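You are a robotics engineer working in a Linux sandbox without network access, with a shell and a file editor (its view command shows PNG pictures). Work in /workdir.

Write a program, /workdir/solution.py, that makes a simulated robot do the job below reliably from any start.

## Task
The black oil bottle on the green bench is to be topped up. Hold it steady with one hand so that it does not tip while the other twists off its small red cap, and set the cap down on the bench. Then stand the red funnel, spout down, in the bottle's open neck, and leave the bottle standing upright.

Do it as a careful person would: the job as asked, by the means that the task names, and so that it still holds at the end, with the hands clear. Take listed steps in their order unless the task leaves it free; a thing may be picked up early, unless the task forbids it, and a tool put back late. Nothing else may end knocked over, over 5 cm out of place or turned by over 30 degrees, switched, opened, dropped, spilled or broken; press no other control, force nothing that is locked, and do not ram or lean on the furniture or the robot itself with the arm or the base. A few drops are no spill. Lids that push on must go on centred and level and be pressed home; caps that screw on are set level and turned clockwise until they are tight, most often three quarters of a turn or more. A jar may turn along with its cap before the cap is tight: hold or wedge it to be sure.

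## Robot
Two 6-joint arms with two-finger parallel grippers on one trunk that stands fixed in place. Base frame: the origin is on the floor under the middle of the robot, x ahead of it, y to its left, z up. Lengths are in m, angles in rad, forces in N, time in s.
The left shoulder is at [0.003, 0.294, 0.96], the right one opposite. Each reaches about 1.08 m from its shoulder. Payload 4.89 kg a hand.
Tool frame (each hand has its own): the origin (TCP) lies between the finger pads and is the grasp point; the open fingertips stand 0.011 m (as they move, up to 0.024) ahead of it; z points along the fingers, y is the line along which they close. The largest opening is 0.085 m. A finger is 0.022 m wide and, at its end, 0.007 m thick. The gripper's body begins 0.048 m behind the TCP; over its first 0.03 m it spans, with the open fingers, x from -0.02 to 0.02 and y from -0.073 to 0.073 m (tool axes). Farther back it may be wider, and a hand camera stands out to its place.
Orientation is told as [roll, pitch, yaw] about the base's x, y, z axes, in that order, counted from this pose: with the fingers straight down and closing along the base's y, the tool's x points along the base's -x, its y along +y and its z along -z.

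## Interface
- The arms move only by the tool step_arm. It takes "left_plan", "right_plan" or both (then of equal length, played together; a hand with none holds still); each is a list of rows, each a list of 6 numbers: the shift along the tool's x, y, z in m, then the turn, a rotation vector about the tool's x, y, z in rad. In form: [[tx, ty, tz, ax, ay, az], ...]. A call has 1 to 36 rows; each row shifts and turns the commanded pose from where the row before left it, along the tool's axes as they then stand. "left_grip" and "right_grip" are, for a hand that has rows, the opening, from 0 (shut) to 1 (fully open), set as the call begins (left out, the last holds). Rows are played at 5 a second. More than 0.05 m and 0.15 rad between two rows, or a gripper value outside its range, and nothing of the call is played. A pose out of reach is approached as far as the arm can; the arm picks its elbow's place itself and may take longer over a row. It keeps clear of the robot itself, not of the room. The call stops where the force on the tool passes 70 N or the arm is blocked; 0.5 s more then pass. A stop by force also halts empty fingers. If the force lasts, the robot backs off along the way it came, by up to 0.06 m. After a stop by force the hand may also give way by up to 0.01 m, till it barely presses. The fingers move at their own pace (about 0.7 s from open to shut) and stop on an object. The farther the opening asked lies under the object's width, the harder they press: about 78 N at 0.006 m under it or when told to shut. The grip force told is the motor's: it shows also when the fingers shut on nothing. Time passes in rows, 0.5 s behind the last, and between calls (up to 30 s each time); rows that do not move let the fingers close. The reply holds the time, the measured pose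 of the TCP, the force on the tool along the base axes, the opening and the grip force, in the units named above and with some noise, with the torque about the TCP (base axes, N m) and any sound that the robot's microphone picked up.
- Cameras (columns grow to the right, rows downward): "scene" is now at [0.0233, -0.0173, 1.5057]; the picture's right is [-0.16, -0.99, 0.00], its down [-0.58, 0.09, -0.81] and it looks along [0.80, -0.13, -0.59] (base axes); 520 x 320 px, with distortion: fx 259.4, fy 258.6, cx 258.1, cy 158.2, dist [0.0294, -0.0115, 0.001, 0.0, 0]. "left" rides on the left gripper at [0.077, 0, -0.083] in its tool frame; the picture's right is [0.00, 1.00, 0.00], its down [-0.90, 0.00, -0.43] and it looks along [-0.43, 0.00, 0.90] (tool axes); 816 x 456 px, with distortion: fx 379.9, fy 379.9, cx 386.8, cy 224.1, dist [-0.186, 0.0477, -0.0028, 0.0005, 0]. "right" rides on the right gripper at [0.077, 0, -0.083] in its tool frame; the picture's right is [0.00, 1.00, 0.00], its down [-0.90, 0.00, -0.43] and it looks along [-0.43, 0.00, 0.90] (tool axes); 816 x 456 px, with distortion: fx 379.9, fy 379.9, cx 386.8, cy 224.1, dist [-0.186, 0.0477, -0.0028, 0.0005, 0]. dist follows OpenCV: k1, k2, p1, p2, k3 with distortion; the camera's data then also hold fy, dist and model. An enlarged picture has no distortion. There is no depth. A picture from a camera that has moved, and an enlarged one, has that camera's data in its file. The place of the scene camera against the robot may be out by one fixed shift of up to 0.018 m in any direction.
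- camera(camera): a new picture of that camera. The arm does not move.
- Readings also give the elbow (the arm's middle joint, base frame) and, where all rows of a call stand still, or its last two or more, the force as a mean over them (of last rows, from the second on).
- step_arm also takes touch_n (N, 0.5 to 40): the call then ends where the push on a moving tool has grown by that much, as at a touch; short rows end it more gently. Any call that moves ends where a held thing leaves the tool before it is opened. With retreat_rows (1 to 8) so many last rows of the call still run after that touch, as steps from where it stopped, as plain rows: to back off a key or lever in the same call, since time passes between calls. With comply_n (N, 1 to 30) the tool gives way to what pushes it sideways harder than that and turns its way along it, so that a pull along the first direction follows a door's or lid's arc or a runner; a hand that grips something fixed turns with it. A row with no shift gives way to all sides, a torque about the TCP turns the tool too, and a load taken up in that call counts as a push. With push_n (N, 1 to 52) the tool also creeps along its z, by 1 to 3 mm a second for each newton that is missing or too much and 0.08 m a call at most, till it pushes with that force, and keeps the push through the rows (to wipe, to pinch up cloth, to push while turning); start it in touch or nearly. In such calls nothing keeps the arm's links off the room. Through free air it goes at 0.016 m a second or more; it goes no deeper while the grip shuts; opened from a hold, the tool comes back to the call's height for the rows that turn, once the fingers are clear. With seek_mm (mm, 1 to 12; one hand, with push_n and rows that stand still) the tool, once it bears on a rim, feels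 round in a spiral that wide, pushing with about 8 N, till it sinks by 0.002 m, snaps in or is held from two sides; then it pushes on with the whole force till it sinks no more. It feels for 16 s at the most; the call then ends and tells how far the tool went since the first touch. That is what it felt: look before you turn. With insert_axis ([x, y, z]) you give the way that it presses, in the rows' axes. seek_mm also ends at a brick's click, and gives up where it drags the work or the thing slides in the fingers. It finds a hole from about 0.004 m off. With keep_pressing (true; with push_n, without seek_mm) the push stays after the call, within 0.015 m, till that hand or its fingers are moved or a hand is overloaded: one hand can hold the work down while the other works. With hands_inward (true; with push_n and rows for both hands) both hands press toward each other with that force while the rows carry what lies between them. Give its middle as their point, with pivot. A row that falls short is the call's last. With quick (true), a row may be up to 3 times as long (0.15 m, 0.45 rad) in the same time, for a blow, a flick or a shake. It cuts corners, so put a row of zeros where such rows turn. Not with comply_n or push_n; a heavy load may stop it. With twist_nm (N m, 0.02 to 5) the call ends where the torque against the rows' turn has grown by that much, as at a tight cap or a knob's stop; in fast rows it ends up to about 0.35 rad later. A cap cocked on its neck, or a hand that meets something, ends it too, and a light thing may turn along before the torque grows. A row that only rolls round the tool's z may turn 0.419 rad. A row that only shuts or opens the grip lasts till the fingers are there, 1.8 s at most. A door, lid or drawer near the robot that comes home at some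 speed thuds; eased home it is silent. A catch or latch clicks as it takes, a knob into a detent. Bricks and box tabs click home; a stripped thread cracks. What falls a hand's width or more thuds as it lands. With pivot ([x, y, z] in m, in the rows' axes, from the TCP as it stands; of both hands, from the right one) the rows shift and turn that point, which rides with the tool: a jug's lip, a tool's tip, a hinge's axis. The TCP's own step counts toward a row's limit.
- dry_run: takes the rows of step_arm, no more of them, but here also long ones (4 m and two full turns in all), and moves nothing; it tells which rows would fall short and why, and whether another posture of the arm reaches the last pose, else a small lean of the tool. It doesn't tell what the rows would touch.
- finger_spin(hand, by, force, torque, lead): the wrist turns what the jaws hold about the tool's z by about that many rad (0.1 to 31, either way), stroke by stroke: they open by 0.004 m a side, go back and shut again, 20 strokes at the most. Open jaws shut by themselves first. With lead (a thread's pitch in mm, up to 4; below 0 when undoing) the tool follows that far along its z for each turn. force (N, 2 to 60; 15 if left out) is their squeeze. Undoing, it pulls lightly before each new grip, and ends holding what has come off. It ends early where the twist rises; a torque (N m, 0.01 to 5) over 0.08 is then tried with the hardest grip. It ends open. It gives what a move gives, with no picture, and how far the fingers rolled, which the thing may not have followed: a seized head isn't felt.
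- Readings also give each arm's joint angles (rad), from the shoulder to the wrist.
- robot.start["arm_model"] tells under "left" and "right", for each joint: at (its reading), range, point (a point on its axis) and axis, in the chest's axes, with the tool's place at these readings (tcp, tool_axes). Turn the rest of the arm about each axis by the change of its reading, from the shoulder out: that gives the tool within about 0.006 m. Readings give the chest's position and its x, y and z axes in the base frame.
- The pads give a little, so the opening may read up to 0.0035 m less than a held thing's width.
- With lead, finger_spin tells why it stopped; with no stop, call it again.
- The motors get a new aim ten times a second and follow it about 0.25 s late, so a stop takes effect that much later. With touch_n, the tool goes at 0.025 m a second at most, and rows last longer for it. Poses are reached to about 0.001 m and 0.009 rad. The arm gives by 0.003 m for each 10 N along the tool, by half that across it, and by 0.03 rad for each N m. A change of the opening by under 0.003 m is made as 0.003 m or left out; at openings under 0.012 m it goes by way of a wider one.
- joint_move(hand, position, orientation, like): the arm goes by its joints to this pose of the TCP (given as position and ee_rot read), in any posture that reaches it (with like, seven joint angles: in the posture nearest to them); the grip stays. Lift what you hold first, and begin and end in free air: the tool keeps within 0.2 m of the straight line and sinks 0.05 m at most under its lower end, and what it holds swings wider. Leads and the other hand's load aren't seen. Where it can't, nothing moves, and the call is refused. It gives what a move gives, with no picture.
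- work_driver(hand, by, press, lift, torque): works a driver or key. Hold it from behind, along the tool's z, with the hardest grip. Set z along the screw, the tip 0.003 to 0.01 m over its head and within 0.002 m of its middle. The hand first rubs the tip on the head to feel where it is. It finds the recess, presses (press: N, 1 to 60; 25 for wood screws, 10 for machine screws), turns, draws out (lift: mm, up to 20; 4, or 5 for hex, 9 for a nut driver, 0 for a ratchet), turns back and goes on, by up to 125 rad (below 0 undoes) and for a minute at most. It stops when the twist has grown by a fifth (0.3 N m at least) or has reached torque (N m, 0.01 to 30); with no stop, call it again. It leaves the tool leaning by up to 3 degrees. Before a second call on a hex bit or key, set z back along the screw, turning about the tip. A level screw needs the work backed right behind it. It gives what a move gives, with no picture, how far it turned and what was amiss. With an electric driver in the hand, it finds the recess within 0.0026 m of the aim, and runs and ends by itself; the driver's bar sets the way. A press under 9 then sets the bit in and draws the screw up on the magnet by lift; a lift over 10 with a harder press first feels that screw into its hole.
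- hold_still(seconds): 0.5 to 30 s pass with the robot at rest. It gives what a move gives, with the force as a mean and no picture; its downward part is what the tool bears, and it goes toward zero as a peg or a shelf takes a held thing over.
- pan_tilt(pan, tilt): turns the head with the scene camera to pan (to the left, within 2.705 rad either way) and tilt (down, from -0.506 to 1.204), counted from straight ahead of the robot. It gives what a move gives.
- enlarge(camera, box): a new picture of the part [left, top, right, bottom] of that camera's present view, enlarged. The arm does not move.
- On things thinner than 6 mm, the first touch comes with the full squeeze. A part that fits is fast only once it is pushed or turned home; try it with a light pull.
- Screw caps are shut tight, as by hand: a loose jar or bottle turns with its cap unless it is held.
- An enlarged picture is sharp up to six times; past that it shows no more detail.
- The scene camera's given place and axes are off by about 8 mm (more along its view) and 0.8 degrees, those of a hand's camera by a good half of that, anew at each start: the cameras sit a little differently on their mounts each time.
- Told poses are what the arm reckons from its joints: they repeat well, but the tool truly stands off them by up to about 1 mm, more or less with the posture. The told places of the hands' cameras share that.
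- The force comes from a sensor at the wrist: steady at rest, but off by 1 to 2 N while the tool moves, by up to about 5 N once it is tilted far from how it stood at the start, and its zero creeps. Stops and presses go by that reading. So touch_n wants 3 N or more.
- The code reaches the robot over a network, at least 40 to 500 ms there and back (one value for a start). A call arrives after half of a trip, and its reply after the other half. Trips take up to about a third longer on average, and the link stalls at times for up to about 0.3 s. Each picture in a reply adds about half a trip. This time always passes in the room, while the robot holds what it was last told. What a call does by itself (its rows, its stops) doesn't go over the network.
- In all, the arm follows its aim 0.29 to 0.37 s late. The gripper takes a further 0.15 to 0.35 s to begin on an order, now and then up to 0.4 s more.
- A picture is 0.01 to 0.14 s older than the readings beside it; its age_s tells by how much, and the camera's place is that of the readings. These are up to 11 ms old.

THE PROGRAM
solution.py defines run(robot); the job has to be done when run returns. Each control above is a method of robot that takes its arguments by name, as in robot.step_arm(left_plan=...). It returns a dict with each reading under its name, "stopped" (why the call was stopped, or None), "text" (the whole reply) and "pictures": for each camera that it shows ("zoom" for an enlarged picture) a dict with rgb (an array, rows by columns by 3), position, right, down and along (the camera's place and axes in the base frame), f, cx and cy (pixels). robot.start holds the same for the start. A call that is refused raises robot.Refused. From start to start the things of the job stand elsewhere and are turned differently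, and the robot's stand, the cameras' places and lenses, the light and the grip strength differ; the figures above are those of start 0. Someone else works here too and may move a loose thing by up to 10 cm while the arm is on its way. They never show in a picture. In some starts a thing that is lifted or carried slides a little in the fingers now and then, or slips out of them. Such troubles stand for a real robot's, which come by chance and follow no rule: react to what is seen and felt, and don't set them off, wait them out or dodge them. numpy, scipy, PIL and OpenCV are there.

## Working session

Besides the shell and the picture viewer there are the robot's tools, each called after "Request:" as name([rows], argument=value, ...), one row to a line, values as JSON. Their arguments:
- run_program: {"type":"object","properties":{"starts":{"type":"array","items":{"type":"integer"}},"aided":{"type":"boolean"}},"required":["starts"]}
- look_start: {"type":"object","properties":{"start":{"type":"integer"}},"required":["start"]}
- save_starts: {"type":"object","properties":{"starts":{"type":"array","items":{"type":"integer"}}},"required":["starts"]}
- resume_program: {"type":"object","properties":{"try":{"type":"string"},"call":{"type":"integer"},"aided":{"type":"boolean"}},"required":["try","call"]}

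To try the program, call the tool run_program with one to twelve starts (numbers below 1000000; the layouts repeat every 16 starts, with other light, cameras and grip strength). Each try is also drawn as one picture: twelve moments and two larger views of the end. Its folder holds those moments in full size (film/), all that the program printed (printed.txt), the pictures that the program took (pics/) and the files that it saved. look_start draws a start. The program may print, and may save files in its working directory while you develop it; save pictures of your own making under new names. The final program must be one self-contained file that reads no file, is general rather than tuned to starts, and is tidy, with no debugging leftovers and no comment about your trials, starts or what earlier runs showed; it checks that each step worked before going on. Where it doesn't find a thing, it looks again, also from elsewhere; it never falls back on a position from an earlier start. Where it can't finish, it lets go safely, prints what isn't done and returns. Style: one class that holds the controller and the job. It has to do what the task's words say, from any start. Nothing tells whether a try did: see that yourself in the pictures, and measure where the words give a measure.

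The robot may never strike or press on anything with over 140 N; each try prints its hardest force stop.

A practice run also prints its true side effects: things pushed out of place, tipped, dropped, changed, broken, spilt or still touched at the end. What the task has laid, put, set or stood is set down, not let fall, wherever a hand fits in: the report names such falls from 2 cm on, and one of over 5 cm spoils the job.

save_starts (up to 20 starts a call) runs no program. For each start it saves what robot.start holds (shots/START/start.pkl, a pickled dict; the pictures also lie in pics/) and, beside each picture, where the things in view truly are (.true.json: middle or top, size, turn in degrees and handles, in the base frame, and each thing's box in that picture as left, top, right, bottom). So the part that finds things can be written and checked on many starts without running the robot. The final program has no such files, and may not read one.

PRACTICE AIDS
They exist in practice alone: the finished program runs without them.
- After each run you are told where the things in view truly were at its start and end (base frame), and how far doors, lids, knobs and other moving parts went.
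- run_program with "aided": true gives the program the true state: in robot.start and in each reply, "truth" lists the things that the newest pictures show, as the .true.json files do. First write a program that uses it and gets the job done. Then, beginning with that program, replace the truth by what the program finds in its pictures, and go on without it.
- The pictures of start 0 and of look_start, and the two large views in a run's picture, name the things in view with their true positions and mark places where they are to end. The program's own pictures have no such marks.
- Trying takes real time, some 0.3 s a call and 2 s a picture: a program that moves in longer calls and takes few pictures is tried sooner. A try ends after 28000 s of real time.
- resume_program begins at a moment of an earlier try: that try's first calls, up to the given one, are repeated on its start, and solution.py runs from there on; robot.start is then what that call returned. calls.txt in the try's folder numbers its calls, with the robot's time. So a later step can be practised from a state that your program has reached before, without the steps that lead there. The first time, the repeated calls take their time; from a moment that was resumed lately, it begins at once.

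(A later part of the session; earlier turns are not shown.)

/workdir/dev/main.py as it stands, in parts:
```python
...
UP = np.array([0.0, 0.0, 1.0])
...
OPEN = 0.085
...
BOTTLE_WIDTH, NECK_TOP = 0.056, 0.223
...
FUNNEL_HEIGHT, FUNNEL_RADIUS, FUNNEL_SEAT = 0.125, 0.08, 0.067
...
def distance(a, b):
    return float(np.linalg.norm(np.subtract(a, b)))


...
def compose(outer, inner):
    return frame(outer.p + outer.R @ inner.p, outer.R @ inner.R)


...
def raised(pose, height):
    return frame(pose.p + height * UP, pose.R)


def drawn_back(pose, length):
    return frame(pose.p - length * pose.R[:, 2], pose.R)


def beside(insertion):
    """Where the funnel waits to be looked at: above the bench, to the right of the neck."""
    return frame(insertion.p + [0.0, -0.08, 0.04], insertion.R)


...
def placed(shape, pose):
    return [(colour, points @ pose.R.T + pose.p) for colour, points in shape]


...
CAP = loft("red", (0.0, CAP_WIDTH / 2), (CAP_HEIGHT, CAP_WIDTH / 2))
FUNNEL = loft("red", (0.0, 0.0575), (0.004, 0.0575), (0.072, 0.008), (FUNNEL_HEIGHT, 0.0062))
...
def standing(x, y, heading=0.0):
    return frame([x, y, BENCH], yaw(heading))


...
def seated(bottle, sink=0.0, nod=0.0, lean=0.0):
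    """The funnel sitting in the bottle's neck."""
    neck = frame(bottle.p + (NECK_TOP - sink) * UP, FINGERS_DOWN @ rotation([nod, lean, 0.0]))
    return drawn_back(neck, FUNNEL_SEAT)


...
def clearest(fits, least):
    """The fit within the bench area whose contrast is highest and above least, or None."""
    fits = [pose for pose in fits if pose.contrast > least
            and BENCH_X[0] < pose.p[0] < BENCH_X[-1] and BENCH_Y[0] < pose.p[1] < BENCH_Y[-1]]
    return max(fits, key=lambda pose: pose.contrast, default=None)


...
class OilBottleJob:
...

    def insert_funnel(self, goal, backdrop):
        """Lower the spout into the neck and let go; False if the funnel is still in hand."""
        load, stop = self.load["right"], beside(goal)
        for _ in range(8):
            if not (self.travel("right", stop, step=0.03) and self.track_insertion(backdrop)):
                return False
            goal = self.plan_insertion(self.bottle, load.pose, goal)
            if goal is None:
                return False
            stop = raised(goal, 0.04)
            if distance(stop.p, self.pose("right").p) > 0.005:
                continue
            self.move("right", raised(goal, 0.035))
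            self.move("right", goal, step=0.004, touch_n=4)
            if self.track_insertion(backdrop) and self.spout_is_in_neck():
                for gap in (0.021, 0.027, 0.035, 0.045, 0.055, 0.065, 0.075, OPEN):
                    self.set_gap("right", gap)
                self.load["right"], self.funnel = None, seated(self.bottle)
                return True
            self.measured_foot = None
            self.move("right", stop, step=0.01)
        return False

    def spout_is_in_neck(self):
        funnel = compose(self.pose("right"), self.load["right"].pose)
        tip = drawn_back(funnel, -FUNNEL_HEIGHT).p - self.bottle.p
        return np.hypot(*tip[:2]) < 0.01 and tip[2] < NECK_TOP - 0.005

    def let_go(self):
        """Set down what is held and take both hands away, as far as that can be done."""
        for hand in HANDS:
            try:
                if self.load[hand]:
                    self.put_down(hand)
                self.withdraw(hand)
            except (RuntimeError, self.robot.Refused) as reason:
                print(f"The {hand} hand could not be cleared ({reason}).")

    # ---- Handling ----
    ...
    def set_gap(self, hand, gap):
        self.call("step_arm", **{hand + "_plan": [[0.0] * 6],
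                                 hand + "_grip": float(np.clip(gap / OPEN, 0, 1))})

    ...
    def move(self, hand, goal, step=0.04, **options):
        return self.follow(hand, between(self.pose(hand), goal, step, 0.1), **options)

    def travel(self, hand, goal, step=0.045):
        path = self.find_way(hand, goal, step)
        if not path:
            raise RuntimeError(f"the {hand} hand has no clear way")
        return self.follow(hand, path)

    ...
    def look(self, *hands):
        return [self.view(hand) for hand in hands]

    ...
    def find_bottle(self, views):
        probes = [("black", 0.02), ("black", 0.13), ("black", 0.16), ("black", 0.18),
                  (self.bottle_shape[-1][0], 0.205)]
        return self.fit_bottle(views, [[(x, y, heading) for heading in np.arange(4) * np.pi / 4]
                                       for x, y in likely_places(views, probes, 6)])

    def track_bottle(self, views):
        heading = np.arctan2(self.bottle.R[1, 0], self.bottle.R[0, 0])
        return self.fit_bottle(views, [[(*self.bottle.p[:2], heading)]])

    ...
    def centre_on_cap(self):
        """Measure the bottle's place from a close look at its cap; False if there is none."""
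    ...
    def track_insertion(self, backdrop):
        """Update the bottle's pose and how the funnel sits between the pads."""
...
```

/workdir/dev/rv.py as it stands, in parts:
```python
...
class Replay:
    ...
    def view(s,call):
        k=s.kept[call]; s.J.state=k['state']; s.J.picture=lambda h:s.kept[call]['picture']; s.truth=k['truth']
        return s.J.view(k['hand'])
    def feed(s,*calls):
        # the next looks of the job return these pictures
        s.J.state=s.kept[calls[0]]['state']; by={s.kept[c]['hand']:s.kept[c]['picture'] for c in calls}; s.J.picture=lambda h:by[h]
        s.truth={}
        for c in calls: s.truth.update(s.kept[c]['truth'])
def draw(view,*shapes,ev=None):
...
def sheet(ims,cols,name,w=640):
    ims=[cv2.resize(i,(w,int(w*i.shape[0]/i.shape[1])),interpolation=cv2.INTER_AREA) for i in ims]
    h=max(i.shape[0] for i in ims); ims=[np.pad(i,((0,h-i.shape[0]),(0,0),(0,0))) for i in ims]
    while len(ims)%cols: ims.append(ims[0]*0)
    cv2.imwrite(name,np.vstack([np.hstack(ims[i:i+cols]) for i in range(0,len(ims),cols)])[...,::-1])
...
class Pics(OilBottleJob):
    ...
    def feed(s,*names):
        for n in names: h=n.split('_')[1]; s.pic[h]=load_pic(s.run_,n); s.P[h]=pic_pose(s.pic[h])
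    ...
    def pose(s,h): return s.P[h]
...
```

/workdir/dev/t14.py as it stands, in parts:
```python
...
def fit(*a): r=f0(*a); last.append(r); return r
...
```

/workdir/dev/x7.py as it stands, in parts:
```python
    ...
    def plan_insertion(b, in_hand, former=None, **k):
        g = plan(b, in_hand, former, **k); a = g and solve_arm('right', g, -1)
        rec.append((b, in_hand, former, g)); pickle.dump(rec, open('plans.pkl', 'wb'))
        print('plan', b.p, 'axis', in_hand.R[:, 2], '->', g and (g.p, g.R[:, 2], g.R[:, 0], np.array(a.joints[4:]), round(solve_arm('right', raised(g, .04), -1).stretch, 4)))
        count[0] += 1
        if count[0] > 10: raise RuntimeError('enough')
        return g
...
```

```bash
cd /workdir && sed -n 800,1145p dev/main.py
```

```text
        return room

    def room_around(self, bottle):
        return min(self.room_at(bottle.p + along * bottle.R[:, 0]) for along in (-0.03, 0.03))

    # ---- Moving ----

    def call(self, control, **arguments):
        self.state = getattr(self.robot, control)(**arguments)
        return self.state

    def pose(self, hand):
        turn = Rotation.from_euler("xyz", self.state[hand + "_ee_rot"]).as_matrix()
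        return frame(self.state[hand + "_position"], turn @ FINGERS_DOWN)

    def gap(self, hand):
        return self.state[hand + "_finger_gap"]

    def posture(self, hand):
        return 1 if self.state[hand + "_joint angles"][5] > 0 else -1

    def hand_boxes(self, hand):
        return np.concatenate([HAND_BOXES, finger_boxes(self.gap(hand))])

    def set_gap(self, hand, gap):
        self.call("step_arm", **{hand + "_plan": [[0.0] * 6],
                                 hand + "_grip": float(np.clip(gap / OPEN, 0, 1))})

    def rows(self, hand, poses):
        steps = [compose(inverse(a), b) for a, b in zip([self.pose(hand)] + poses, poses)]
        return {hand + "_plan": [np.r_[step.p, rotation_vector(step.R)].tolist() for step in steps]}

    def follow(self, hand, poses, **options):
        """Run through closely spaced poses; False if the hand stopped short of the last."""
        for first in range(0, len(poses), 35):
            part = poses[first:first + 35]
            part = between(self.pose(hand), part[0], 0.0495, 0.145) + part[1:]
            stopped = self.call("step_arm", **self.rows(hand, part), **options)["stopped"]
            miss = compose(inverse(part[-1]), self.pose(hand))
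            if (stopped or np.linalg.norm(miss.p) > 0.012
                    or np.linalg.norm(rotation_vector(miss.R)) > 0.08):
                return False
        return True

    def clear_of_robot(self, hand, poses):
        spaced = poses[::-(len(poses) // 36 + 1)][::-1]
        return "fall short" not in self.robot.dry_run(**self.rows(hand, spaced))["text"]

    def move(self, hand, goal, step=0.04, **options):
        return self.follow(hand, between(self.pose(hand), goal, step, 0.1), **options)

    def travel(self, hand, goal, step=0.045):
        path = self.find_way(hand, goal, step)
        if not path:
            raise RuntimeError(f"the {hand} hand has no clear way")
        return self.follow(hand, path)

    def find_way(self, hand, goal, step=0.045):
        """The first of several ways to a pose that keeps clear of everything known, or None."""
        start, load = self.pose(hand), self.load[hand]
        boxes = self.hand_boxes(hand)
        if load:
            points = surface(placed(load.shape, load.pose))
            boxes = np.concatenate([boxes, [[points.min(0), points.max(0)]]])
        obstacles = np.vstack([self.obstacles()] + [box_points(box, self.pose(OTHER[hand]), 4)
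                                                    for box in self.hand_boxes(OTHER[hand])])
        needed = min(0.03, *(0.7 * self.clearance(hand, end, obstacles, boxes)
                             for end in (start, goal)))
        for via in self.detours(start, goal):
            stops = [start, *via, goal]
            path = [pose for a, b in zip(stops, stops[1:]) for pose in self.leg(hand, a, b, step)]
            if (self.passable(hand, [start] + path)
                    and all(self.clearance(hand, pose, obstacles, boxes) >= needed for pose in path)
                    and self.clear_of_robot(hand, path)):
                return path
        return None

    @staticmethod
    def detours(start, goal):
        """Lists of stops on the way: none, above the goal or the start, nearer to the robot."""
        yield []
        for nearer, rise in itertools.product((0.0, 0.1, 0.2), (0.0, 0.08, 0.16, 0.26)):
            height = max(start.p[2], goal.p[2]) + rise
            first, last = (frame([end.p[0] - nearer, end.p[1], height], end.R)
                           for end in (start, goal))
            yield from ([last], [first], [first, last])

    def roll(self, hand, pose):
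        return solve_arm(hand, pose, self.posture(hand)).joints[6]

    def rolled(self, hand, pose, roll):
        """The pose turned about the fingers so that the last joint stands at roll."""
        sense = 1 if hand == "left" else -1
        return frame(pose.p, pose.R @ yaw(sense * (self.roll(hand, pose) - roll)))

    def leg(self, hand, start, end, step):
        """A straight way on which the last joint turns evenly, and so keeps within its range."""
        swing = Rotation.align_vectors([end.R[:, 2]], [start.R[:, 2]])[0].as_matrix()
        count = max(distance(start.p, end.p) / step, np.linalg.norm(rotation_vector(swing)) / 0.1,
                    abs(self.roll(hand, end) - self.roll(hand, start)) / 0.11, 1)
        coarse = [frame(start.p + part * (end.p - start.p),
                        rotation(part * rotation_vector(swing)) @ start.R)
                  for part in np.linspace(0, 1, int(np.ceil(count)) + 1)]
        rolls = np.linspace(self.roll(hand, start), self.roll(hand, end), len(coarse))
        coarse = [self.rolled(hand, pose, roll) for pose, roll in zip(coarse, rolls)]
        return [pose for a, b in zip(coarse, coarse[1:]) for pose in between(a, b, 0.049, 0.135)]

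    def set_posture(self, hand, posture):
        """Flip the wrist, in front of the robot, while the fingers point toward its middle."""
        if self.posture(hand) == posture:
            return
        side = 1 if hand == "left" else -1
        wrist = np.array([0.4, 0.42 * side, 1.36])
        inward = side * (np.arcsin(WRIST_OFFSET / (wrist[0] - ARM_BASE[0])) - np.pi / 2)
        sides = {}
        for sign in (1, -1):
            R = aim(inward, 0.5 * sign, side * np.pi / 2)
            sides[sign] = frame(wrist + TOOL_LENGTH * R[:, 2], R)
        self.travel(hand, sides[-posture])
        goal = sides[posture]
        with warnings.catch_warnings():
            warnings.simplefilter("ignore")
            angles = Rotation.from_matrix(goal.R @ FINGERS_DOWN).as_euler("xyz")
        self.call("joint_move", hand=hand, position=goal.p.tolist(), orientation=angles.tolist(),
                  like=np.array(solve_arm(hand, goal, posture).joints).tolist())
        if self.posture(hand) != posture:
            raise RuntimeError(f"the {hand} wrist did not flip")
        self.travel(hand, self.lookout(hand))

    # ---- Seeing ----

    def picture(self, hand):
        return self.robot.camera(camera=hand)["pictures"][hand]

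    @staticmethod
    def undistorted(picture):
        """The picture as a pinhole camera would see it, with room for its corners."""
        size, margin = np.array(picture["rgb"].shape[1::-1]), np.array([90, 40])
        centre = np.array([picture["cx"], picture["cy"]])
        lens = np.diag([picture["f"], picture.get("fy", picture["f"]), 1.0])
        pinhole = np.diag([picture["f"], picture["f"], 1.0])
        lens[:2, 2], pinhole[:2, 2] = centre, centre + margin
        source = cv2.initUndistortRectifyMap(lens, np.array(picture.get("dist", [0.0] * 5), float),
                                             None, pinhole, (size + 2 * margin).tolist(),
                                             cv2.CV_32FC2)[0]
        return SimpleNamespace(
            rgb=sample(cv2.GaussianBlur(picture["rgb"].astype(np.float32), (0, 0), 0.7), source),
            seen=((source >= 0) & (source <= size - 1)).all(axis=2).astype(np.uint8),
            origin=np.array(picture["position"]), focal=picture["f"], centre=centre + margin,
            axes=np.array([picture["right"], picture["down"], picture["along"]]))

    def calibrate(self, hand, pictures):
        """Find how far a hand camera sits off its told place, from the edges of the open pads."""
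        views = [self.undistorted(picture) for picture in pictures]
        view, pose = views[-1], self.pose(hand)
        shade = np.mean([np.log(each.rgb.mean(axis=2) + 25) for each in views], axis=0)
        pad = PAD_EDGES + [[0, self.gap(hand) / 2, 0]] * np.array([[1], [1], [0]])
        start, end, side = (np.concatenate([pad, pad * [1, -1, 1]]) @ pose.R.T).swapaxes(0, 1)
        edges = np.linspace(start, end, 14, axis=1) + pose.p
        pixels = project(view, edges)
        across = (pixels[:, -1:] - pixels[:, :1])[..., ::-1] * [-1, 1]
        across *= np.sign(np.sum(across * (project(view, edges + side[:, None]) - pixels), axis=2,
                                 keepdims=True)[:, :1]) / np.linalg.norm(across, axis=2)[..., None]

        def sharpness(offset, image, width):
            at = project(view, edges - pose.R @ offset)
            rise = sample(image, at + width * across) - sample(image, at - width * across)
            return np.tanh(rise / 0.35).mean()

        blurred = cv2.GaussianBlur(shade, (0, 0), 2.4)
        grid = itertools.product(np.arange(-9, 10) * 0.0015, np.arange(-12, 13) * 0.001,
                                 np.arange(-11, 12) * 0.0015)
        rough = max(grid, key=lambda offset: sharpness(offset, blurred, 2.5))
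        offset = climb(lambda offset: sharpness(offset, shade, 1.3), rough, [0.0007] * 3)
        if sharpness(offset, shade, 1.3) > 0.35:
            self.mount[hand] = offset

    def look(self, *hands):
        return [self.view(hand) for hand in hands]

    def view(self, hand):
        """A new picture, sorted into colours, with the robot's own hands blanked out."""
        view = self.undistorted(self.picture(hand))
        view.origin += self.pose(hand).R @ self.mount[hand]
        r, g, b = cv2.split(view.rgb)
        bench = (g > r + 25) & (g > b + 8) & (view.seen > 0)
        level = np.median(g[bench]) if bench.mean() > 0.02 else 145.0
        green = ramp(g - r, 0.08 * level, 0.2 * level) * ramp(g - b, -0.03 * level, 0.04 * level)
        red = ramp((r - g) / (r + g + 20), 0.03, 0.2) * ramp(r - g, 0.08 * level, 0.16 * level)
        black = ramp(view.rgb.max(axis=2), 0.62 * level, 0.35 * level) * (1 - green) * (1 - red)
        red *= ramp((g - b) / np.maximum(r - b, 1), 0.35, 0.26)
        glare = (g > 1.1 * level) & (g > r) & (g > b)
        view.colours = {"red": red, "black": black, "bench": np.maximum(green, glare)}
        view.evidence = {"red": ((1.3 * red - 0.3 - 0.7 * green) * view.seen).astype(np.float32),
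                         "black": ((black - green - 0.3 * red) * view.seen).astype(np.float32)}
        for box in finger_boxes(self.gap(hand)):
            blank(view, box_points(box, self.pose(hand)))
        for box in self.hand_boxes(OTHER[hand]):
            blank(view, box_points(box, self.pose(OTHER[hand])))
        return view

    def search(self, find):
        """Look over the bench, if need be from several places; None if find has no result."""
        for offset in ((0, 0, 0), (0.05, 0.17, -0.05), (0.07, -0.07, -0.06), (-0.05, 0.1, 0.05)):
            self.go_to_lookouts(offset)
            found = find(self.look(*HANDS))
            if found:
                self.go_to_lookouts()
                return found
        return None

    def go_to_lookouts(self, offset=(0.0, 0.0, 0.0)):
        for hand in reversed(HANDS):
            if distance(self.lookout(hand, offset).p, self.pose(hand).p) > 0.02:
                self.travel(hand, self.lookout(hand, offset))

    def survey(self):
        """Find the bottle, the funnel and the bare bench."""
        def find(views):
            funnel = self.find_bottle(views) and self.find_funnel(views)
            if funnel:
                self.funnel = funnel
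                self.map_bench(views)
            return funnel

        if not self.search(find):
            raise RuntimeError("the upright bottle or the funnel is not to be seen")

    def find_bottle(self, views):
        probes = [("black", 0.02), ("black", 0.13), ("black", 0.16), ("black", 0.18),
                  (self.bottle_shape[-1][0], 0.205)]
        return self.fit_bottle(views, [[(x, y, heading) for heading in np.arange(4) * np.pi / 4]
                                       for x, y in likely_places(views, probes, 6)])

    def track_bottle(self, views):
        heading = np.arctan2(self.bottle.R[1, 0], self.bottle.R[0, 0])
        return self.fit_bottle(views, [[(*self.bottle.p[:2], heading)]])

    def fit_bottle(self, views, guesses):
        """Update the bottle's pose from the best of the guesses; None if none of them fits."""
        bottle = clearest([fit(views, self.bottle_shape, standing, starts, [0.008, 0.008, 0.2])
                           for starts in guesses], 0.42)
        if bottle:
            self.bottle = bottle
            if self.measured_foot is not None and distance(bottle.p, self.measured_foot) < 0.012:
                bottle.p = 0.7 * self.measured_foot + 0.3 * bottle.p
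        return bottle

    def centre_on_cap(self):
        """Measure the bottle's place from a close look at its cap; False if there is none."""
        starts = [self.bottle.p[:2] + along * self.bottle.R[:2, 0] for along in (-0.02, 0.0, 0.02)]
        cap = fit(self.look("left"), CAP, lambda x, y: raised(standing(x, y), CAP_SEAT), starts,
                  [0.005, 0.005])
        if cap.contrast < 0.25:
            return False
        self.bottle.p = self.measured_foot = cap.p - CAP_SEAT * UP
        return True

    def find_cap(self, views):
        """A lone red spot of the cap's size on a part of the bench that was bare before."""
        others = placed(FUNNEL, self.funnel) + placed(OPEN_BOTTLE, self.bottle)
        for view, (_, piece) in itertools.product(views, others):
            blank(view, piece)
        fits = [fit(views, CAP, standing, [place], [0.008, 0.008])
                for place in likely_places(views, [("red", 0.015)], 25) if self.room_at(place) > 0]
        return clearest([cap for cap in fits if cap.cover - cap.contrast < 0.12], 0.5)

    def track_cap(self):
        """Update the place of the cap on the bench; None if it is no longer about there."""
        cap = clearest([fit(self.look("left"), CAP, standing, [self.cap.p[:2]], [0.006] * 2)], 0.4)
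        self.cap = cap or self.cap
        return cap

    def find_funnel(self, views):
        """The funnel's pose: sitting in the neck, standing on its rim or lying on its side."""
        for view, (_, piece) in itertools.product(views, placed(BODY, self.bottle)):
            blank(view, piece)
        if self.bottle_shape is OPEN_BOTTLE:
            funnel = fit(views, FUNNEL, lambda *play: seated(self.bottle, *play), [np.zeros(3)],
                         [0.005, 0.08, 0.08])
            if (funnel.cover > 0.8 and funnel.R[2, 2] < -0.92
                    and abs(funnel.p[2] - seated(self.bottle).p[2]) < 0.02):
                return funnel
        probes = [("red", height) for height in (0.02, 0.04, 0.06)]
        fits = [fit(views, FUNNEL, standing, [place], [0.015, 0.015])
                for place in likely_places(views, probes, 10)]
        for near in list(fits):
            starts = [(*near.p[:2], heading) for heading in np.arange(6) * np.pi / 3]
            fits.append(fit(views, FUNNEL, lying, starts, [0.015, 0.015, 0.3]))
        return clearest(fits, 0.68)

    def track_funnel(self):
        """Update the pose of the funnel on the bench; None if it is no longer about there."""
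        near = self.funnel

        def pose_of(x, y, turn=0.0):
            return frame(near.p + [x, y, 0.0], yaw(turn) @ near.R)

        steps = [0.006, 0.006] if near.R[2, 2] > 0.5 else [0.006, 0.006, 0.1]
        funnel = clearest([fit(self.look("right"), FUNNEL, pose_of, [np.zeros(len(steps))], steps)],
                          0.55)
        self.funnel = funnel or near
        return funnel

    def track_insertion(self, backdrop):
        """Update the bottle's pose and how the funnel sits between the pads."""
        if not self.laden("right"):
            return False
        view, tool, load = self.view("left"), self.pose("right"), self.load["right"]
        view.seen[backdrop] = view.evidence["red"][backdrop] = 0

        def pose_of(x, z, turn):
            return compose(tool, compose(frame([x, 0.0, z], rotation([0.0, turn, 0.0])), load.pose))

        funnel = fit([view], FUNNEL, pose_of, [(0, 0, 0), (0, -0.02, 0)], [0.006, 0.006, 0.12])
        load.pose = compose(inverse(tool), funnel)
        before = self.bottle
        if not self.track_bottle([view]) or distance(self.bottle.p, before.p) > 0.012:
            return funnel.contrast > 0.6 and self.find_bottle([view]) is not None
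        return funnel.contrast > 0.6

    def map_bench(self, views):
        """For each point of the bench, the distance to its edge or to the nearest other thing."""
        for view in views:
            blank(view, np.vstack([section(0.0, FUNNEL_RADIUS), section(FUNNEL_HEIGHT, 0.01)])
                  @ self.funnel.R.T + self.funnel.p)
        x, y = np.meshgrid(BENCH_X, BENCH_Y, indexing="ij")
        points = np.dstack([x, y, np.full_like(x, BENCH)])
        seen = np.array([sample(view.seen, project(view, points)) > 0 for view in views])
        green = np.array([sample(view.colours["bench"].astype(np.float32),
                                 project(view, points)) > 0.5 for view in views])
        under = [np.hypot(x - thing.p[0], y - thing.p[1]) < radius
                 for thing, radius in ((self.bottle, 0.08), (self.funnel, 0.11))]
        bare = (seen & green).any(axis=0) | (np.any(under, axis=0) & ~seen.any(axis=0))
        bare = cv2.medianBlur(bare.astype(np.uint8), 5)
        bare[[0, -1]] = bare[:, [0, -1]] = 0
        self.room = cv2.distanceTransform(bare, cv2.DIST_L2, 5) * (BENCH_X[1] - BENCH_X[0])


def run(robot):
    OilBottleJob(robot).run()
```

```bash
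cd /workdir && python3 - <<'EOF'
s = open('dev/main.py').read()
old = s[s.index('    def insert_funnel(self, goal, backdrop):'):s.index('    def let_go(self):')]
new = '''    def insert_funnel(self, goal, backdrop):
        """Bring the spout over the neck and put it in; False if the funnel is still in hand."""
        load, stop = self.load["right"], beside(goal)
        for _ in range(10):
            before = self.bottle
            if not (self.travel("right", stop, step=0.03) and self.track_insertion(backdrop)):
                return False
            goal = self.plan_insertion(self.bottle, load.pose, goal)
            if goal is None:
                return False
            stop = beside(goal)
            if distance(self.bottle.p, before.p) < 0.02:
                if np.hypot(*self.spout_tip()[:2]) > 0.005:
                    stop = raised(goal, 0.04)
                elif self.lower_spout(goal, backdrop):
                    return True
        return False

    def lower_spout(self, goal, backdrop):
        """Go down gently and let the funnel slide home; False if the spout missed the neck."""
        self.move("right", raised(goal, 0.035))
        self.move("right", goal, step=0.004, touch_n=4)
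        tip = self.spout_tip() if self.track_insertion(backdrop) else None
        if tip is None or np.hypot(*tip[:2]) > 0.01 or tip[2] > -0.005:
            self.measured_foot = None
            self.move("right", raised(goal, 0.04), step=0.01)
            return False
        for gap in (0.021, 0.027, 0.035, 0.045, 0.055, 0.065, 0.075, OPEN):
            self.set_gap("right", gap)
        self.load["right"], self.funnel = None, seated(self.bottle)
        return True

    def spout_tip(self):
        """Where the tip of the held funnel is, counted from the middle of the bottle's mouth."""
        funnel = compose(self.pose("right"), self.load["right"].pose)
        return drawn_back(funnel, -FUNNEL_HEIGHT).p - self.bottle.p - NECK_TOP * UP

'''
s = s.replace(old, new)
old = '''            if self.measured_foot is not None and distance(bottle.p, self.measured_foot) < 0.012:
                bottle.p = 0.7 * self.measured_foot + 0.3 * bottle.p
'''
new = '''            if self.measured_foot is not None and distance(bottle.p, self.measured_foot) < 0.02:
                bottle.p = self.measured_foot
'''
assert old in s
s = s.replace(old, new)
old = '''        before = self.bottle
        if not self.track_bottle([view]) or distance(self.bottle.p, before.p) > 0.012:
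            return funnel.contrast > 0.6 and self.find_bottle([view]) is not None
        return funnel.contrast > 0.6
'''
new = '''        before, neck_hidden = self.bottle, distance(tool.p[:2], self.bottle.p[:2]) < 0.05
        if not self.track_bottle([view]) or distance(self.bottle.p, before.p) > 0.02:
            return funnel.contrast > 0.6 and self.find_bottle([view]) is not None
        if neck_hidden:
            self.bottle = before
        return funnel.contrast > 0.6
'''
assert old in s
s = s.replace(old, new)
s = s.replace('return clearest(fits, 0.68)', 'return clearest(fits, 0.62)')
old = '''        funnel = clearest([fit(self.look("right"), FUNNEL, pose_of, [np.zeros(len(steps))], steps)],
                          0.55)
'''
new = '''        funnel = clearest([fit(self.look("right"), FUNNEL, pose_of, [np.zeros(len(steps))], steps)],
                          0.4)
'''
assert old in s
s = s.replace(old, new)
open('dev/main.py','w').write(s)
EOF
cat dev/wrap.py; cat dev/x7.py; cat dev/t14.py; sed -n 1,80p dev/rv.py
```

```text
# ---------------- practice wrapper (not part of the final program) ----------------
import pickle, time, traceback
np.set_printoptions(precision=3, suppress=True, linewidth=170)
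def run(robot):
    J = OilBottleJob(robot); T = {}; log = open('log.txt', 'w'); depth = [0]; n = [0]; kept = []
    def say(*a): print(f"{n[0]:3d} {J.state['t']:6.1f}", ' ' * depth[0], *a, file=log, flush=True)
    def note(rep):
        for t in rep.get('truth') or []: T[t['name']] = t
    note(robot.start); call = J.call
    def logged_call(control, **k):
        rep = call(control, **k); n[0] += 1; note(rep)
        h = k.get('hand') or ('left' if 'left_plan' in k else 'right')
        if 'out of reach' in rep['text']: say('!', rep['text'][rep['text'].index('out of reach'):][:160].replace(chr(10), ' '))
        if rep['stopped'] or h + '_grip' in k or control != 'step_arm' or 'touch_n' in k:
            say('.', control, h, f"grip {k[h + '_grip'] * 85:.0f}" if h + '_grip' in k else '', np.array(rep[h + '_position']), 'gap', rep[h + '_finger_gap'], rep[h + '_grasp_force'], 'F', rep[h + '_ft_force'], (rep['stopped'] or '').split(';')[0][:90], tr())
        return rep
    J.call = logged_call
    def picture(h):
        rep = robot.camera(camera=h); n[0] += 1; note(rep)
        kept.append(dict(call=n[0], hand=h, state={a: b for a, b in J.state.items() if a not in ('text', 'pictures', 'truth')}, picture=rep['pictures'][h], truth=dict(T)))
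        return rep['pictures'][h]
    J.picture = picture
    cor = J.clear_of_robot
    def clear_of_robot(h, p):
        r = cor(h, p); n[0] += 1
        if not r: say('dry run refuses', h)
        return r
    J.clear_of_robot = clear_of_robot
    def tr():
        return ' '.join(f"{k[:3]}{T[k]['centre']}t{T[k]['tilt']}".replace(' ', '') for k in ('way oil bottle', 'lid', 'funnel') if k in T)
    def err(name, pose):
        if pose is None: return 'None'
        out = f"{pose.p} c={getattr(pose, 'contrast', 0):.2f}/{getattr(pose, 'cover', 0):.2f}"
        if name in T:
            t = T[name]
            if name == 'way oil bottle':
                out += f" err {np.round((pose.p[:2] - t['centre'][:2]) * 1e3, 1)} yaw {(np.degrees(np.arctan2(pose.R[1, 0], pose.R[0, 0])) - t['yaw'] + 90) % 180 - 90:.1f}"
            else:
                e = pose.R.T @ (np.array(t['centre']) - pose.p) - [0, 0, .0625]
                out += f" err radial {np.hypot(*e[:2]) * 1e3 - 10:.1f} axial {e[2] * 1e3:.1f} tilt {np.degrees(np.arccos(np.clip(pose.R[2, 2], -1, 1))):.0f}/{t['tilt']}"
        return out
    def short(x):
        if isinstance(x, SimpleNamespace) and hasattr(x, 'p'): return f"{x.p} hd {np.degrees(np.arctan2(x.R[1, 2], x.R[0, 2])):.0f} dip {np.degrees(np.arcsin(np.clip(-x.R[2, 2], -1, 1))):.0f}"
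        if isinstance(x, SimpleNamespace) and hasattr(x, 'hand'): return f"{x.hand} {short(x.pose)}"
        if isinstance(x, tuple): return '(' + ', '.join(map(short, x)) + ')'
        if isinstance(x, float): return f"{x:.3f}"
        return str(x)[:60] if not isinstance(x, (list, np.ndarray)) and not callable(x) else '..'
    def trace(name, show=None, enter=False):
        f = getattr(J, name, None)
        if f is None: return
        def g(*a, **k):
            if enter: say(name, *map(short, a))
            depth[0] += 1; t = time.process_time()
            try: r = f(*a, **k)
            except Exception as e:
                say(name, 'RAISED', repr(e), *map(short, a)); raise
            finally: depth[0] -= 1
            s = show(r, a) if show else short(r) if r is not None else ''
            if s: say(name, '->', s)
            return r
        setattr(J, name, g)
    for m in 'prepare hold_bottle twist_cap_off set_cap_down seat_funnel survey carry_bottle turn_over watch_neck insert_funnel put_down let_go swing_funnel close_in set_posture'.split(): trace(m, enter=True)
    for m in 'plan_bottle plan_spout_grip plan_put_down plan_cap_grip spout_is_in_neck grasp'.split(): trace(m)
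    trace('travel', lambda r, a: f"{r} {a[0]} {short(a[1])} q {np.array(J.state[a[0] + '_joint angles']).round(2)}")
    trace('follow', lambda r, a: '' if r else f"SHORT {a[0]} by {(J.pose(a[0]).p - a[1][-1].p) * 1e3} rot {np.linalg.norm(rotation_vector(J.pose(a[0]).R.T @ a[1][-1].R)):.2f}")
    trace('calibrate', lambda r, a: f"{a[0]} {J.mount[a[0]] * 1e3}")
    for m in ('find_bottle', 'track_bottle'): trace(m, lambda r, a: err('way oil bottle', r))
    for m in ('find_funnel', 'track_funnel'): trace(m, lambda r, a: err('funnel', r))
    for m in ('find_cap', 'track_cap'): trace(m, lambda r, a: f"{r and r.p} {r and round(r.contrast, 2)} {tr()}")
    trace('centre_on_cap', lambda r, a: f"{J.bottle.p} {tr()}")
    trace('track_insertion', lambda r, a: f"{r} " + (f"tip {(J.load['right'].pose.p + .125 * J.load['right'].pose.R[:, 2]) * 1e3} " + err('funnel', compose(J.pose('right'), J.load['right'].pose)) if J.load['right'] else ''))
    try: J.run()
    except Exception: say(traceback.format_exc()); raise
    finally:
        say('END', tr()); pickle.dump(dict(kept=kept, mount=J.mount), open('views.pkl', 'wb'))


def _run(self):
    self.mount.update({k: np.array(v) / 1e3 for k, v in {'left': [-1.18, 7.047, 9.003], 'right': [1.075, -1.111, -9.858]}.items()})
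    self.bottle_shape = OPEN_BOTTLE; self.measured_foot = np.array([0.823, 0.203, 0.85])
    plan = self.plan_insertion; count = [0]; rec = []
    def plan_insertion(b, in_hand, former=None, **k):
        g = plan(b, in_hand, former, **k); a = g and solve_arm('right', g, -1)
        rec.append((b, in_hand, former, g)); pickle.dump(rec, open('plans.pkl', 'wb'))
        print('plan', b.p, 'axis', in_hand.R[:, 2], '->', g and (g.p, g.R[:, 2], g.R[:, 0], np.array(a.joints[4:]), round(solve_arm('right', raised(g, .04), -1).stretch, 4)))
        count[0] += 1
        if count[0] > 10: raise RuntimeError('enough')
        return g
    self.plan_insertion = plan_insertion
    try: self.seat_funnel(); print('seated')
    except RuntimeError as e: print(e)
OilBottleJob.run = _run
# offline: margins of the thresholds (cap on the bottle, funnel in hand, calibration)
import sys,glob,re; sys.path.insert(0,'dev')
import main
from rv import *
res={'cap':[],'nocap':[],'hand':[],'cal':[]}; last=[]
f0=main.fit
def fit(*a): r=f0(*a); last.append(r); return r
main.fit=fit
c0=main.climb
def climb(score,st,steps):
    r=c0(score,st,steps)
    if steps[0]==.0007: res['cal'].append((round(float(score(r)),2),d[5:]))
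    return r
main.climb=climb
for d in sorted(glob.glob('runs/03[3458]_*')+glob.glob('runs/04[35]_*')):
    R=Replay(d[5:]); T=open(d+'/log.txt').read(); J=R.J; m0=dict(J.mount)
    for c in sorted(R.kept)[:2]:
        k=R.kept[c]; J.state=k['state']; J.calibrate(k['hand'],[load_pic(d[5:],'000_'+k['hand']),k['picture']])
    J.mount=m0
    hd=0.
    for m in re.finditer(r'(?m)^ *(\d+) .*centre_on_cap -> \[ *(\S+) +(\S+)',T):
        R.feed(int(m[1])); J.bottle=standing(float(m[2]),float(m[3])); J.centre_on_cap(); res['cap'].append((round(float(last[-1].contrast),2),d[5:]))
    J.bottle_shape=OPEN_BOTTLE
    for m in re.finditer(r'(?m)^ *(\d+) .*(watch_neck -> |track_insertion -> True)',T):
        c=int(m[1])
        if 'watch' in m[2]:
            back=cv2.dilate((R.view(c).colours['red']>.3).astype(np.uint8),np.ones((5,5)))>0; J.load['right']=SimpleNamespace(pose=inverse(J.spout_grip())); continue
        R.feed(c); last.clear(); J.track_bottle=lambda v:True; J.track_insertion(back); res['hand'].append((round(float(last[0].contrast),2),d[5:],c))
for k,v in res.items():
    if v: v.sort(); print(k,len(v),v[:6],'median',v[len(v)//2][0])
# replay helpers: rebuild views from runs/NNN/views.pkl and draw outlines
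import sys,pickle; sys.path.insert(0,'dev')
from main import *
np.set_printoptions(precision=3,suppress=True,linewidth=170)
class Fake:
    start={}
class Replay:
    def __init__(s,run):
        d=pickle.load(open(f'runs/{run}/views.pkl','rb')); s.kept={k['call']:k for k in d['kept']}
        s.J=OilBottleJob(Fake()); s.J.mount=d['mount']
    def view(s,call):
        k=s.kept[call]; s.J.state=k['state']; s.J.picture=lambda h:s.kept[call]['picture']; s.truth=k['truth']
        return s.J.view(k['hand'])
    def feed(s,*calls):
        # the next looks of the job return these pictures
        s.J.state=s.kept[calls[0]]['state']; by={s.kept[c]['hand']:s.kept[c]['picture'] for c in calls}; s.J.picture=lambda h:by[h]
        s.truth={}
        for c in calls: s.truth.update(s.kept[c]['truth'])
def draw(view,*shapes,ev=None):
    im=np.clip(view.rgb,0,255).astype(np.uint8).copy()
    if ev:
        e=view.evidence[ev]; im=np.dstack([np.clip(e,0,1)*255,np.clip(-e,0,1)*255,(view.seen==0)*120]).astype(np.uint8)
    else: im[view.seen==0]=(im[view.seen==0]*.6+np.array([0,0,100])).astype(np.uint8)
    for i,sh in enumerate(shapes):
        m=np.zeros(view.seen.shape,np.uint8)
        for _,p in sh: fill(m,project(view,p),1)
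        cv2.drawContours(im,cv2.findContours(m,cv2.RETR_LIST,cv2.CHAIN_APPROX_NONE)[0],-1,[(255,255,0),(0,255,255),(255,0,255)][i%3],1)
    return im
def sheet(ims,cols,name,w=640):
    ims=[cv2.resize(i,(w,int(w*i.shape[0]/i.shape[1])),interpolation=cv2.INTER_AREA) for i in ims]
    h=max(i.shape[0] for i in ims); ims=[np.pad(i,((0,h-i.shape[0]),(0,0),(0,0))) for i in ims]
    while len(ims)%cols: ims.append(ims[0]*0)
    cv2.imwrite(name,np.vstack([np.hstack(ims[i:i+cols]) for i in range(0,len(ims),cols)])[...,::-1])
import json
def load_pic(run,name):
    p=json.load(open(f'runs/{run}/pics/{name}.json')); p['rgb']=cv2.imread(f'runs/{run}/pics/{name}.png')[...,::-1].copy(); return p
def pic_pose(p):
    c,s=np.cos(CAMERA_TILT),np.sin(CAMERA_TILT); A=np.array([[0,1,0],[-c,0,-s],[-s,0,c]])
    R=Rotation.from_matrix(np.array([p['right'],p['down'],p['along']]).T@A).as_matrix(); return frame(np.array(p['position'])-R@CAMERA_PLACE,R)
class Pics(OilBottleJob):
    # a job fed from a run's saved pictures
    def __init__(s,run,cal=('010_left','011_right')):
        super().__init__(Fake()); s.run_=run; s.P={}; s.pic={}; s.G={'left':.0853,'right':.0853}; s.feed(*cal)
        for h in HANDS: s.calibrate(h,[load_pic(run,'000_'+h),s.pic[h]])
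    def feed(s,*names):
        for n in names: h=n.split('_')[1]; s.pic[h]=load_pic(s.run_,n); s.P[h]=pic_pose(s.pic[h])
    def picture(s,h): return s.pic[h]
    def pose(s,h): return s.P[h]
    def gap(s,h): return s.G[h]
    def posture(s,h): return 1 if h=='left' else -1
```

```bash
cd /workdir && cat dev/fake.py
```

```text
# kinematic fuzzing of the planners: perfect perception, scripted moves and drops
import sys,time,collections,io,contextlib,traceback; sys.path.insert(0,'dev')
from main import *
np.set_printoptions(precision=3,suppress=True,linewidth=170)
class World:
    class Refused(Exception): pass
    def __init__(s,seed,events):
        s.r=r=np.random.default_rng(seed); s.E=r.choice([.65,.7,.75]); s.events=events
        s.bottle=standing(s.E+r.uniform(.06,.2),r.uniform(0,.37),r.uniform(-3.14,3.14))
        while True:
            s.funnel=standing(s.E+r.uniform(.08,.215),r.uniform(-.3,-.04))
            if distance(s.funnel.p,s.bottle.p)>.19: break
        s.cap=None; s.P={'left':frame([.364,.136,1.264],FINGERS_DOWN),'right':frame([.369,-.123,1.322],FINGERS_DOWN)}
        s.post={'left':1,'right':1}; s.g={'left':OPEN,'right':OPEN}; s.held={'left':None,'right':None}; s.t=0; s.near=1; s.log=[]
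        s.mover=r.choice(['bottle','funnel','open']) if 'move' in events else None; s.drop='drop' in events; s.capdrop='cap' in events
        s.start=s.reply(); s.start['pictures']={'left':None,'right':None}
    def reply(s,stopped=None):
        d={'stopped':stopped,'text':'','t':s.t}
        for h in HANDS:
            with warnings.catch_warnings():
                warnings.simplefilter('ignore'); d[h+'_ee_rot']=Rotation.from_matrix(s.P[h].R@FINGERS_DOWN).as_euler('xyz')
            d[h+'_position']=s.P[h].p.copy(); d[h+'_finger_gap']=s.g[h]; d[h+'_grasp_force']=60 if s.held[h] else 0; d[h+'_joint angles']=solve_arm(h,s.P[h],s.post[h]).joints
        return d
    def free(s,p,others):
        return s.E+.06<p[0]<s.E+.22 and all(o is None or distance(p[:2],o.p[:2])>d for o,d in others)
    def shove(s,name):
        th=getattr(s,name); other=s.funnel if name=='bottle' else s.bottle
        for _ in range(50):
            a=s.r.uniform(0,6.28); p=th.p+s.r.uniform(.04,.1)*np.array([np.cos(a),np.sin(a),0])
            if s.free(p,[(other,.16),(s.cap,.09)]): setattr(s,name,frame(p,th.R)); s.log.append(f'{name} moved to {p[:2]}'); return
    def step_arm(s,**k):
        h='left' if 'left_plan' in k else 'right'; rows=np.array(k[h+'_plan']); assert 1<=len(rows)<=36,len(rows)
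        assert np.linalg.norm(rows[:,:3],axis=1).max()<=.05 and np.linalg.norm(rows[:,3:],axis=1).max()<=.15,(np.linalg.norm(rows[:,:3],axis=1).max(),np.linalg.norm(rows[:,3:],axis=1).max())
        s.t+=len(rows)*.2+1
        if h+'_grip' in k: s.grip(h,k[h+'_grip']*OPEN)
        for row in rows:
            P=compose(s.P[h],frame(row[:3],rotation(row[3:]))); a=solve_arm(h,P,s.post[h]); q=a.joints
            if a.stretch>.816 or not -1.152<q[4]<4.765 or abs(q[6])>3.054 or abs(q[5])>2.65 or abs(q[6]-solve_arm(h,s.P[h],s.post[h]).joints[6])>2:
                s.log.append(f'short {h} {P.p} {np.array(q)} {a.stretch:.3f}'); return s.reply()
            if s.held[h]:
                name,rel=s.held[h]; new=compose(P,rel)
                if name!='oncap':
                    low=min(p[:,2].min() for _,p in placed({'bottle':BODY,'cap':CAP,'funnel':FUNNEL}[name],new))
                    if 'touch_n' in k and low<BENCH+(.0009 if name=='bottle' else 0) and row[:3]@s.P[h].R[2]<0: return s.reply('touch')
                    setattr(s,name,new)
                if name=='funnel' and s.drop and P.p[2]>(1.09 if 'late' in s.events else .97) and s.r.random()<(.4 if 'late' in s.events else .04) or name=='cap' and s.capdrop and s.r.random()<.1:
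                    s.held[h]=None; s.g[h]=0; s.drop=s.capdrop=False
                    for _ in range(500):
                        p=P.p+[*s.r.normal(0,.07,2),0]
                        if s.free(p,[(s.bottle,(.125 if 'late' in s.events else .16) if name=='funnel' else .07),(s.cap if name=='funnel' else s.funnel,.1)]): break
                    setattr(s,name,lying(p[0],p[1],s.r.uniform(0,6.28)) if name=='funnel' and 'stand' not in s.events else standing(*p[:2])); s.log.append(f'{name} dropped at {p[:2]} {getattr(s,name).R[:,2]}'); return s.reply('left the tool')
            s.P[h]=P
            if s.mover in('bottle','funnel') and distance(P.p,getattr(s,s.mover).p+.1*UP)<.2: s.shove(s.mover); s.mover=None
            if s.mover=='open' and s.held['right'] and s.held['right'][0]=='funnel' and distance(P.p,s.bottle.p+.22*UP)<.2: s.shove('bottle'); s.mover=None
        return s.reply()
    def grip(s,h,g):
        P=s.P[h]; opts=[('funnel',.018,distance(P.p,drawn_back(s.funnel,-SPOUT_GRIP).p)<.02),('funnel',.004,distance(P.p,s.funnel.p+s.funnel.R@[.055,0,.005])<.005),('bottle',.055,distance(P.p,s.bottle.p+.11*UP)<.05),
            ('bottle',.039,s.cap is None and distance(P.p,s.bottle.p+.217*UP)<.012 and P.R[2,2]>-.9),('cap',.039,s.cap is not None and distance(P.p,s.cap.p+.022*UP)<.02)]
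        if s.held[h] and g>s.g[h]:
            name=s.held[h][0]; s.held[h]=None
            if name=='funnel' and s.funnel.R[2,2]<-.9:
                off=distance(drawn_back(s.funnel,-.125).p[:2],s.bottle.p[:2]); assert off<.009,off; s.funnel=seated(s.bottle)
        elif not s.held[h]:
            for name,w,near in opts:
                if near and g<w<=s.g[h] and w==.055:
                    d=wrap(2*(np.arctan2(P.R[0,1],-P.R[1,1])-np.arctan2(s.bottle.R[1,0],s.bottle.R[0,0])))/2
                    if abs(d)>.1: s.log.append(f'skew {d:.2f}'); s.skewed=True
                    c=P.p*[1,1,0]+[0,0,BENCH]; s.bottle=frame(c+yaw(d)@(s.bottle.p-c),yaw(d)@s.bottle.R)
                if near and g<w<=s.g[h]: s.held[h]=(name,compose(inverse(P),getattr(s,name))); s.g[h]=w; return
        if not s.held[h]: s.g[h]=g
    def finger_spin(s,hand,**k):
        s.P[hand]=raised(s.P[hand],.008); s.cap=raised(standing(*s.bottle.p[:2]),CAP_SEAT+.008); s.held[hand]=('cap',compose(inverse(s.P[hand]),s.cap)); s.g[hand]=.039; s.t+=25
        P=s.P[hand]; q=solve_arm(hand,P,1).joints[6]; s.P[hand]=frame(P.p,P.R@yaw(q-s.r.uniform(-2.9,2.9))); s.held[hand]=('cap',compose(inverse(s.P[hand]),s.cap))
        return s.reply('off')
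    def joint_move(s,hand,position,orientation,like):
        s.P[hand]=frame(position,Rotation.from_euler('xyz',orientation).as_matrix()@FINGERS_DOWN); s.post[hand]=1 if like[5]>0 else -1; return s.reply()
    def dry_run(s,**k): return {'text':''}
def cp(p): return frame(p.p.copy(),p.R.copy())
class Job(OilBottleJob):
    def picture(s,h): return None
    def calibrate(s,*a): pass
    def view(s,h): return SimpleNamespace(colours={'red':np.zeros((9,9))})
    def fit_bottle(s,*a): s.bottle=cp(s.robot.bottle); return s.bottle
    def find_bottle(s,v): return s.fit_bottle()
    def find_funnel(s,v):
        if 'blind' in s.robot.events:
            if not hasattr(s,'miss'): s.miss=s.robot.r.integers(4)
            if s.miss: s.miss-=1; return None
            del s.miss
        return cp(s.robot.funnel)
    def find_cap(s,v): return cp(s.robot.cap)
    def track_cap(s): s.cap=cp(s.robot.cap); return s.cap
    def track_funnel(s): s.funnel=cp(s.robot.funnel); return s.funnel
    def centre_on_cap(s): s.measured_foot=s.bottle.p; return s.robot.cap is None
    def track_insertion(s,b):
        if not s.laden('right'): return False
        s.load['right'].pose=s.robot.held['right'][1]; s.fit_bottle(); return True
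    def map_bench(s,v):
        x,y=np.meshgrid(BENCH_X,BENCH_Y,indexing='ij'); E=s.robot.E; bare=(x>E)&(x<E+.26)&(y>-.55)&(y<.72)
        if s.robot.cap is not None: bare&=np.hypot(x-s.robot.cap.p[0],y-s.robot.cap.p[1])>.025
        s.room=cv2.distanceTransform(bare.astype(np.uint8),cv2.DIST_L2,5)*.005
def one(seed,events):
    w=World(seed,events); d=f'E {w.E} b {w.bottle.p[:2]} {np.degrees(np.arctan2(w.bottle.R[1,0],w.bottle.R[0,0])):.0f} f {w.funnel.p[:2]}'
    out=io.StringIO(); J=Job(w)
    with contextlib.redirect_stdout(out):
        try: J.run()
        except Exception: print('CRASH',traceback.format_exc()[-600:])
    return out.getvalue().strip(),d,w,J
if __name__=='__main__':
    a,b=int(sys.argv[1]),int(sys.argv[2]); ev=sys.argv[3:]; C=collections.Counter(); T=[]
    for seed in range(a,b):
        o,d,w,J=one(seed,ev); C[o[:110]]+=1; C['skewed']+=hasattr(w,'skewed'); T.append(w.t)
        if not o.startswith('Done') or any('short' in l for l in w.log): print(seed,d,'|',o[-150:],'|',w.log[-3:],'b',w.bottle.p[:2],flush=True)
    print(C,np.percentile(T,[50,90,100]))
```

```bash
cd /workdir && grep -n "centre_on_cap\|twist_cap_off\|carry_bottle" runs/038_start138/log.txt | cut -c1-220; cat > dev/t15.py <<'EOF'
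import sys,re; sys.path.insert(0,'dev')
import main
from rv import *
run='038_start138'
R=Replay(run); J=R.J; T=open(f'runs/{run}/log.txt').read()
last=[]; f0=main.fit
def fit(*a): r=f0(*a); last.append(r); return r
main.fit=fit
ims=[]
for m in re.finditer(r'(?m)^ *(\d+) .*centre_on_cap -> \[ *(\S+) +(\S+)',T):
    R.feed(int(m[1])); J.bottle=standing(float(m[2]),float(m[3])); J.centre_on_cap(); c=last[-1]; print(m[1],c.p,c.contrast,c.cover)
    v=R.view(int(m[1])); ims+= [draw(v,placed(CAP,c)),draw(v,placed(CAP,c),ev='red')]
sheet(ims,2,'/tmp/a.png',w=700)
EOF
python3 dev/t15.py
```

```text
23: 24   32.5   carry_bottle left (-0.020, 0.000, -0.660)
26: 27   37.9   carry_bottle -> True
42: 47   65.7  twist_cap_off
44: 50   68.6   centre_on_cap -> [0.791 0.059 0.85 ] 
46: 52   71.8   centre_on_cap -> [0.773 0.072 0.85 ] 
50 [0.792 0.059 1.053] 0.25971946571885896 0.9536022322914146
52 [0.773 0.072 1.053] 0.6910267776834345 0.987212907748572
```

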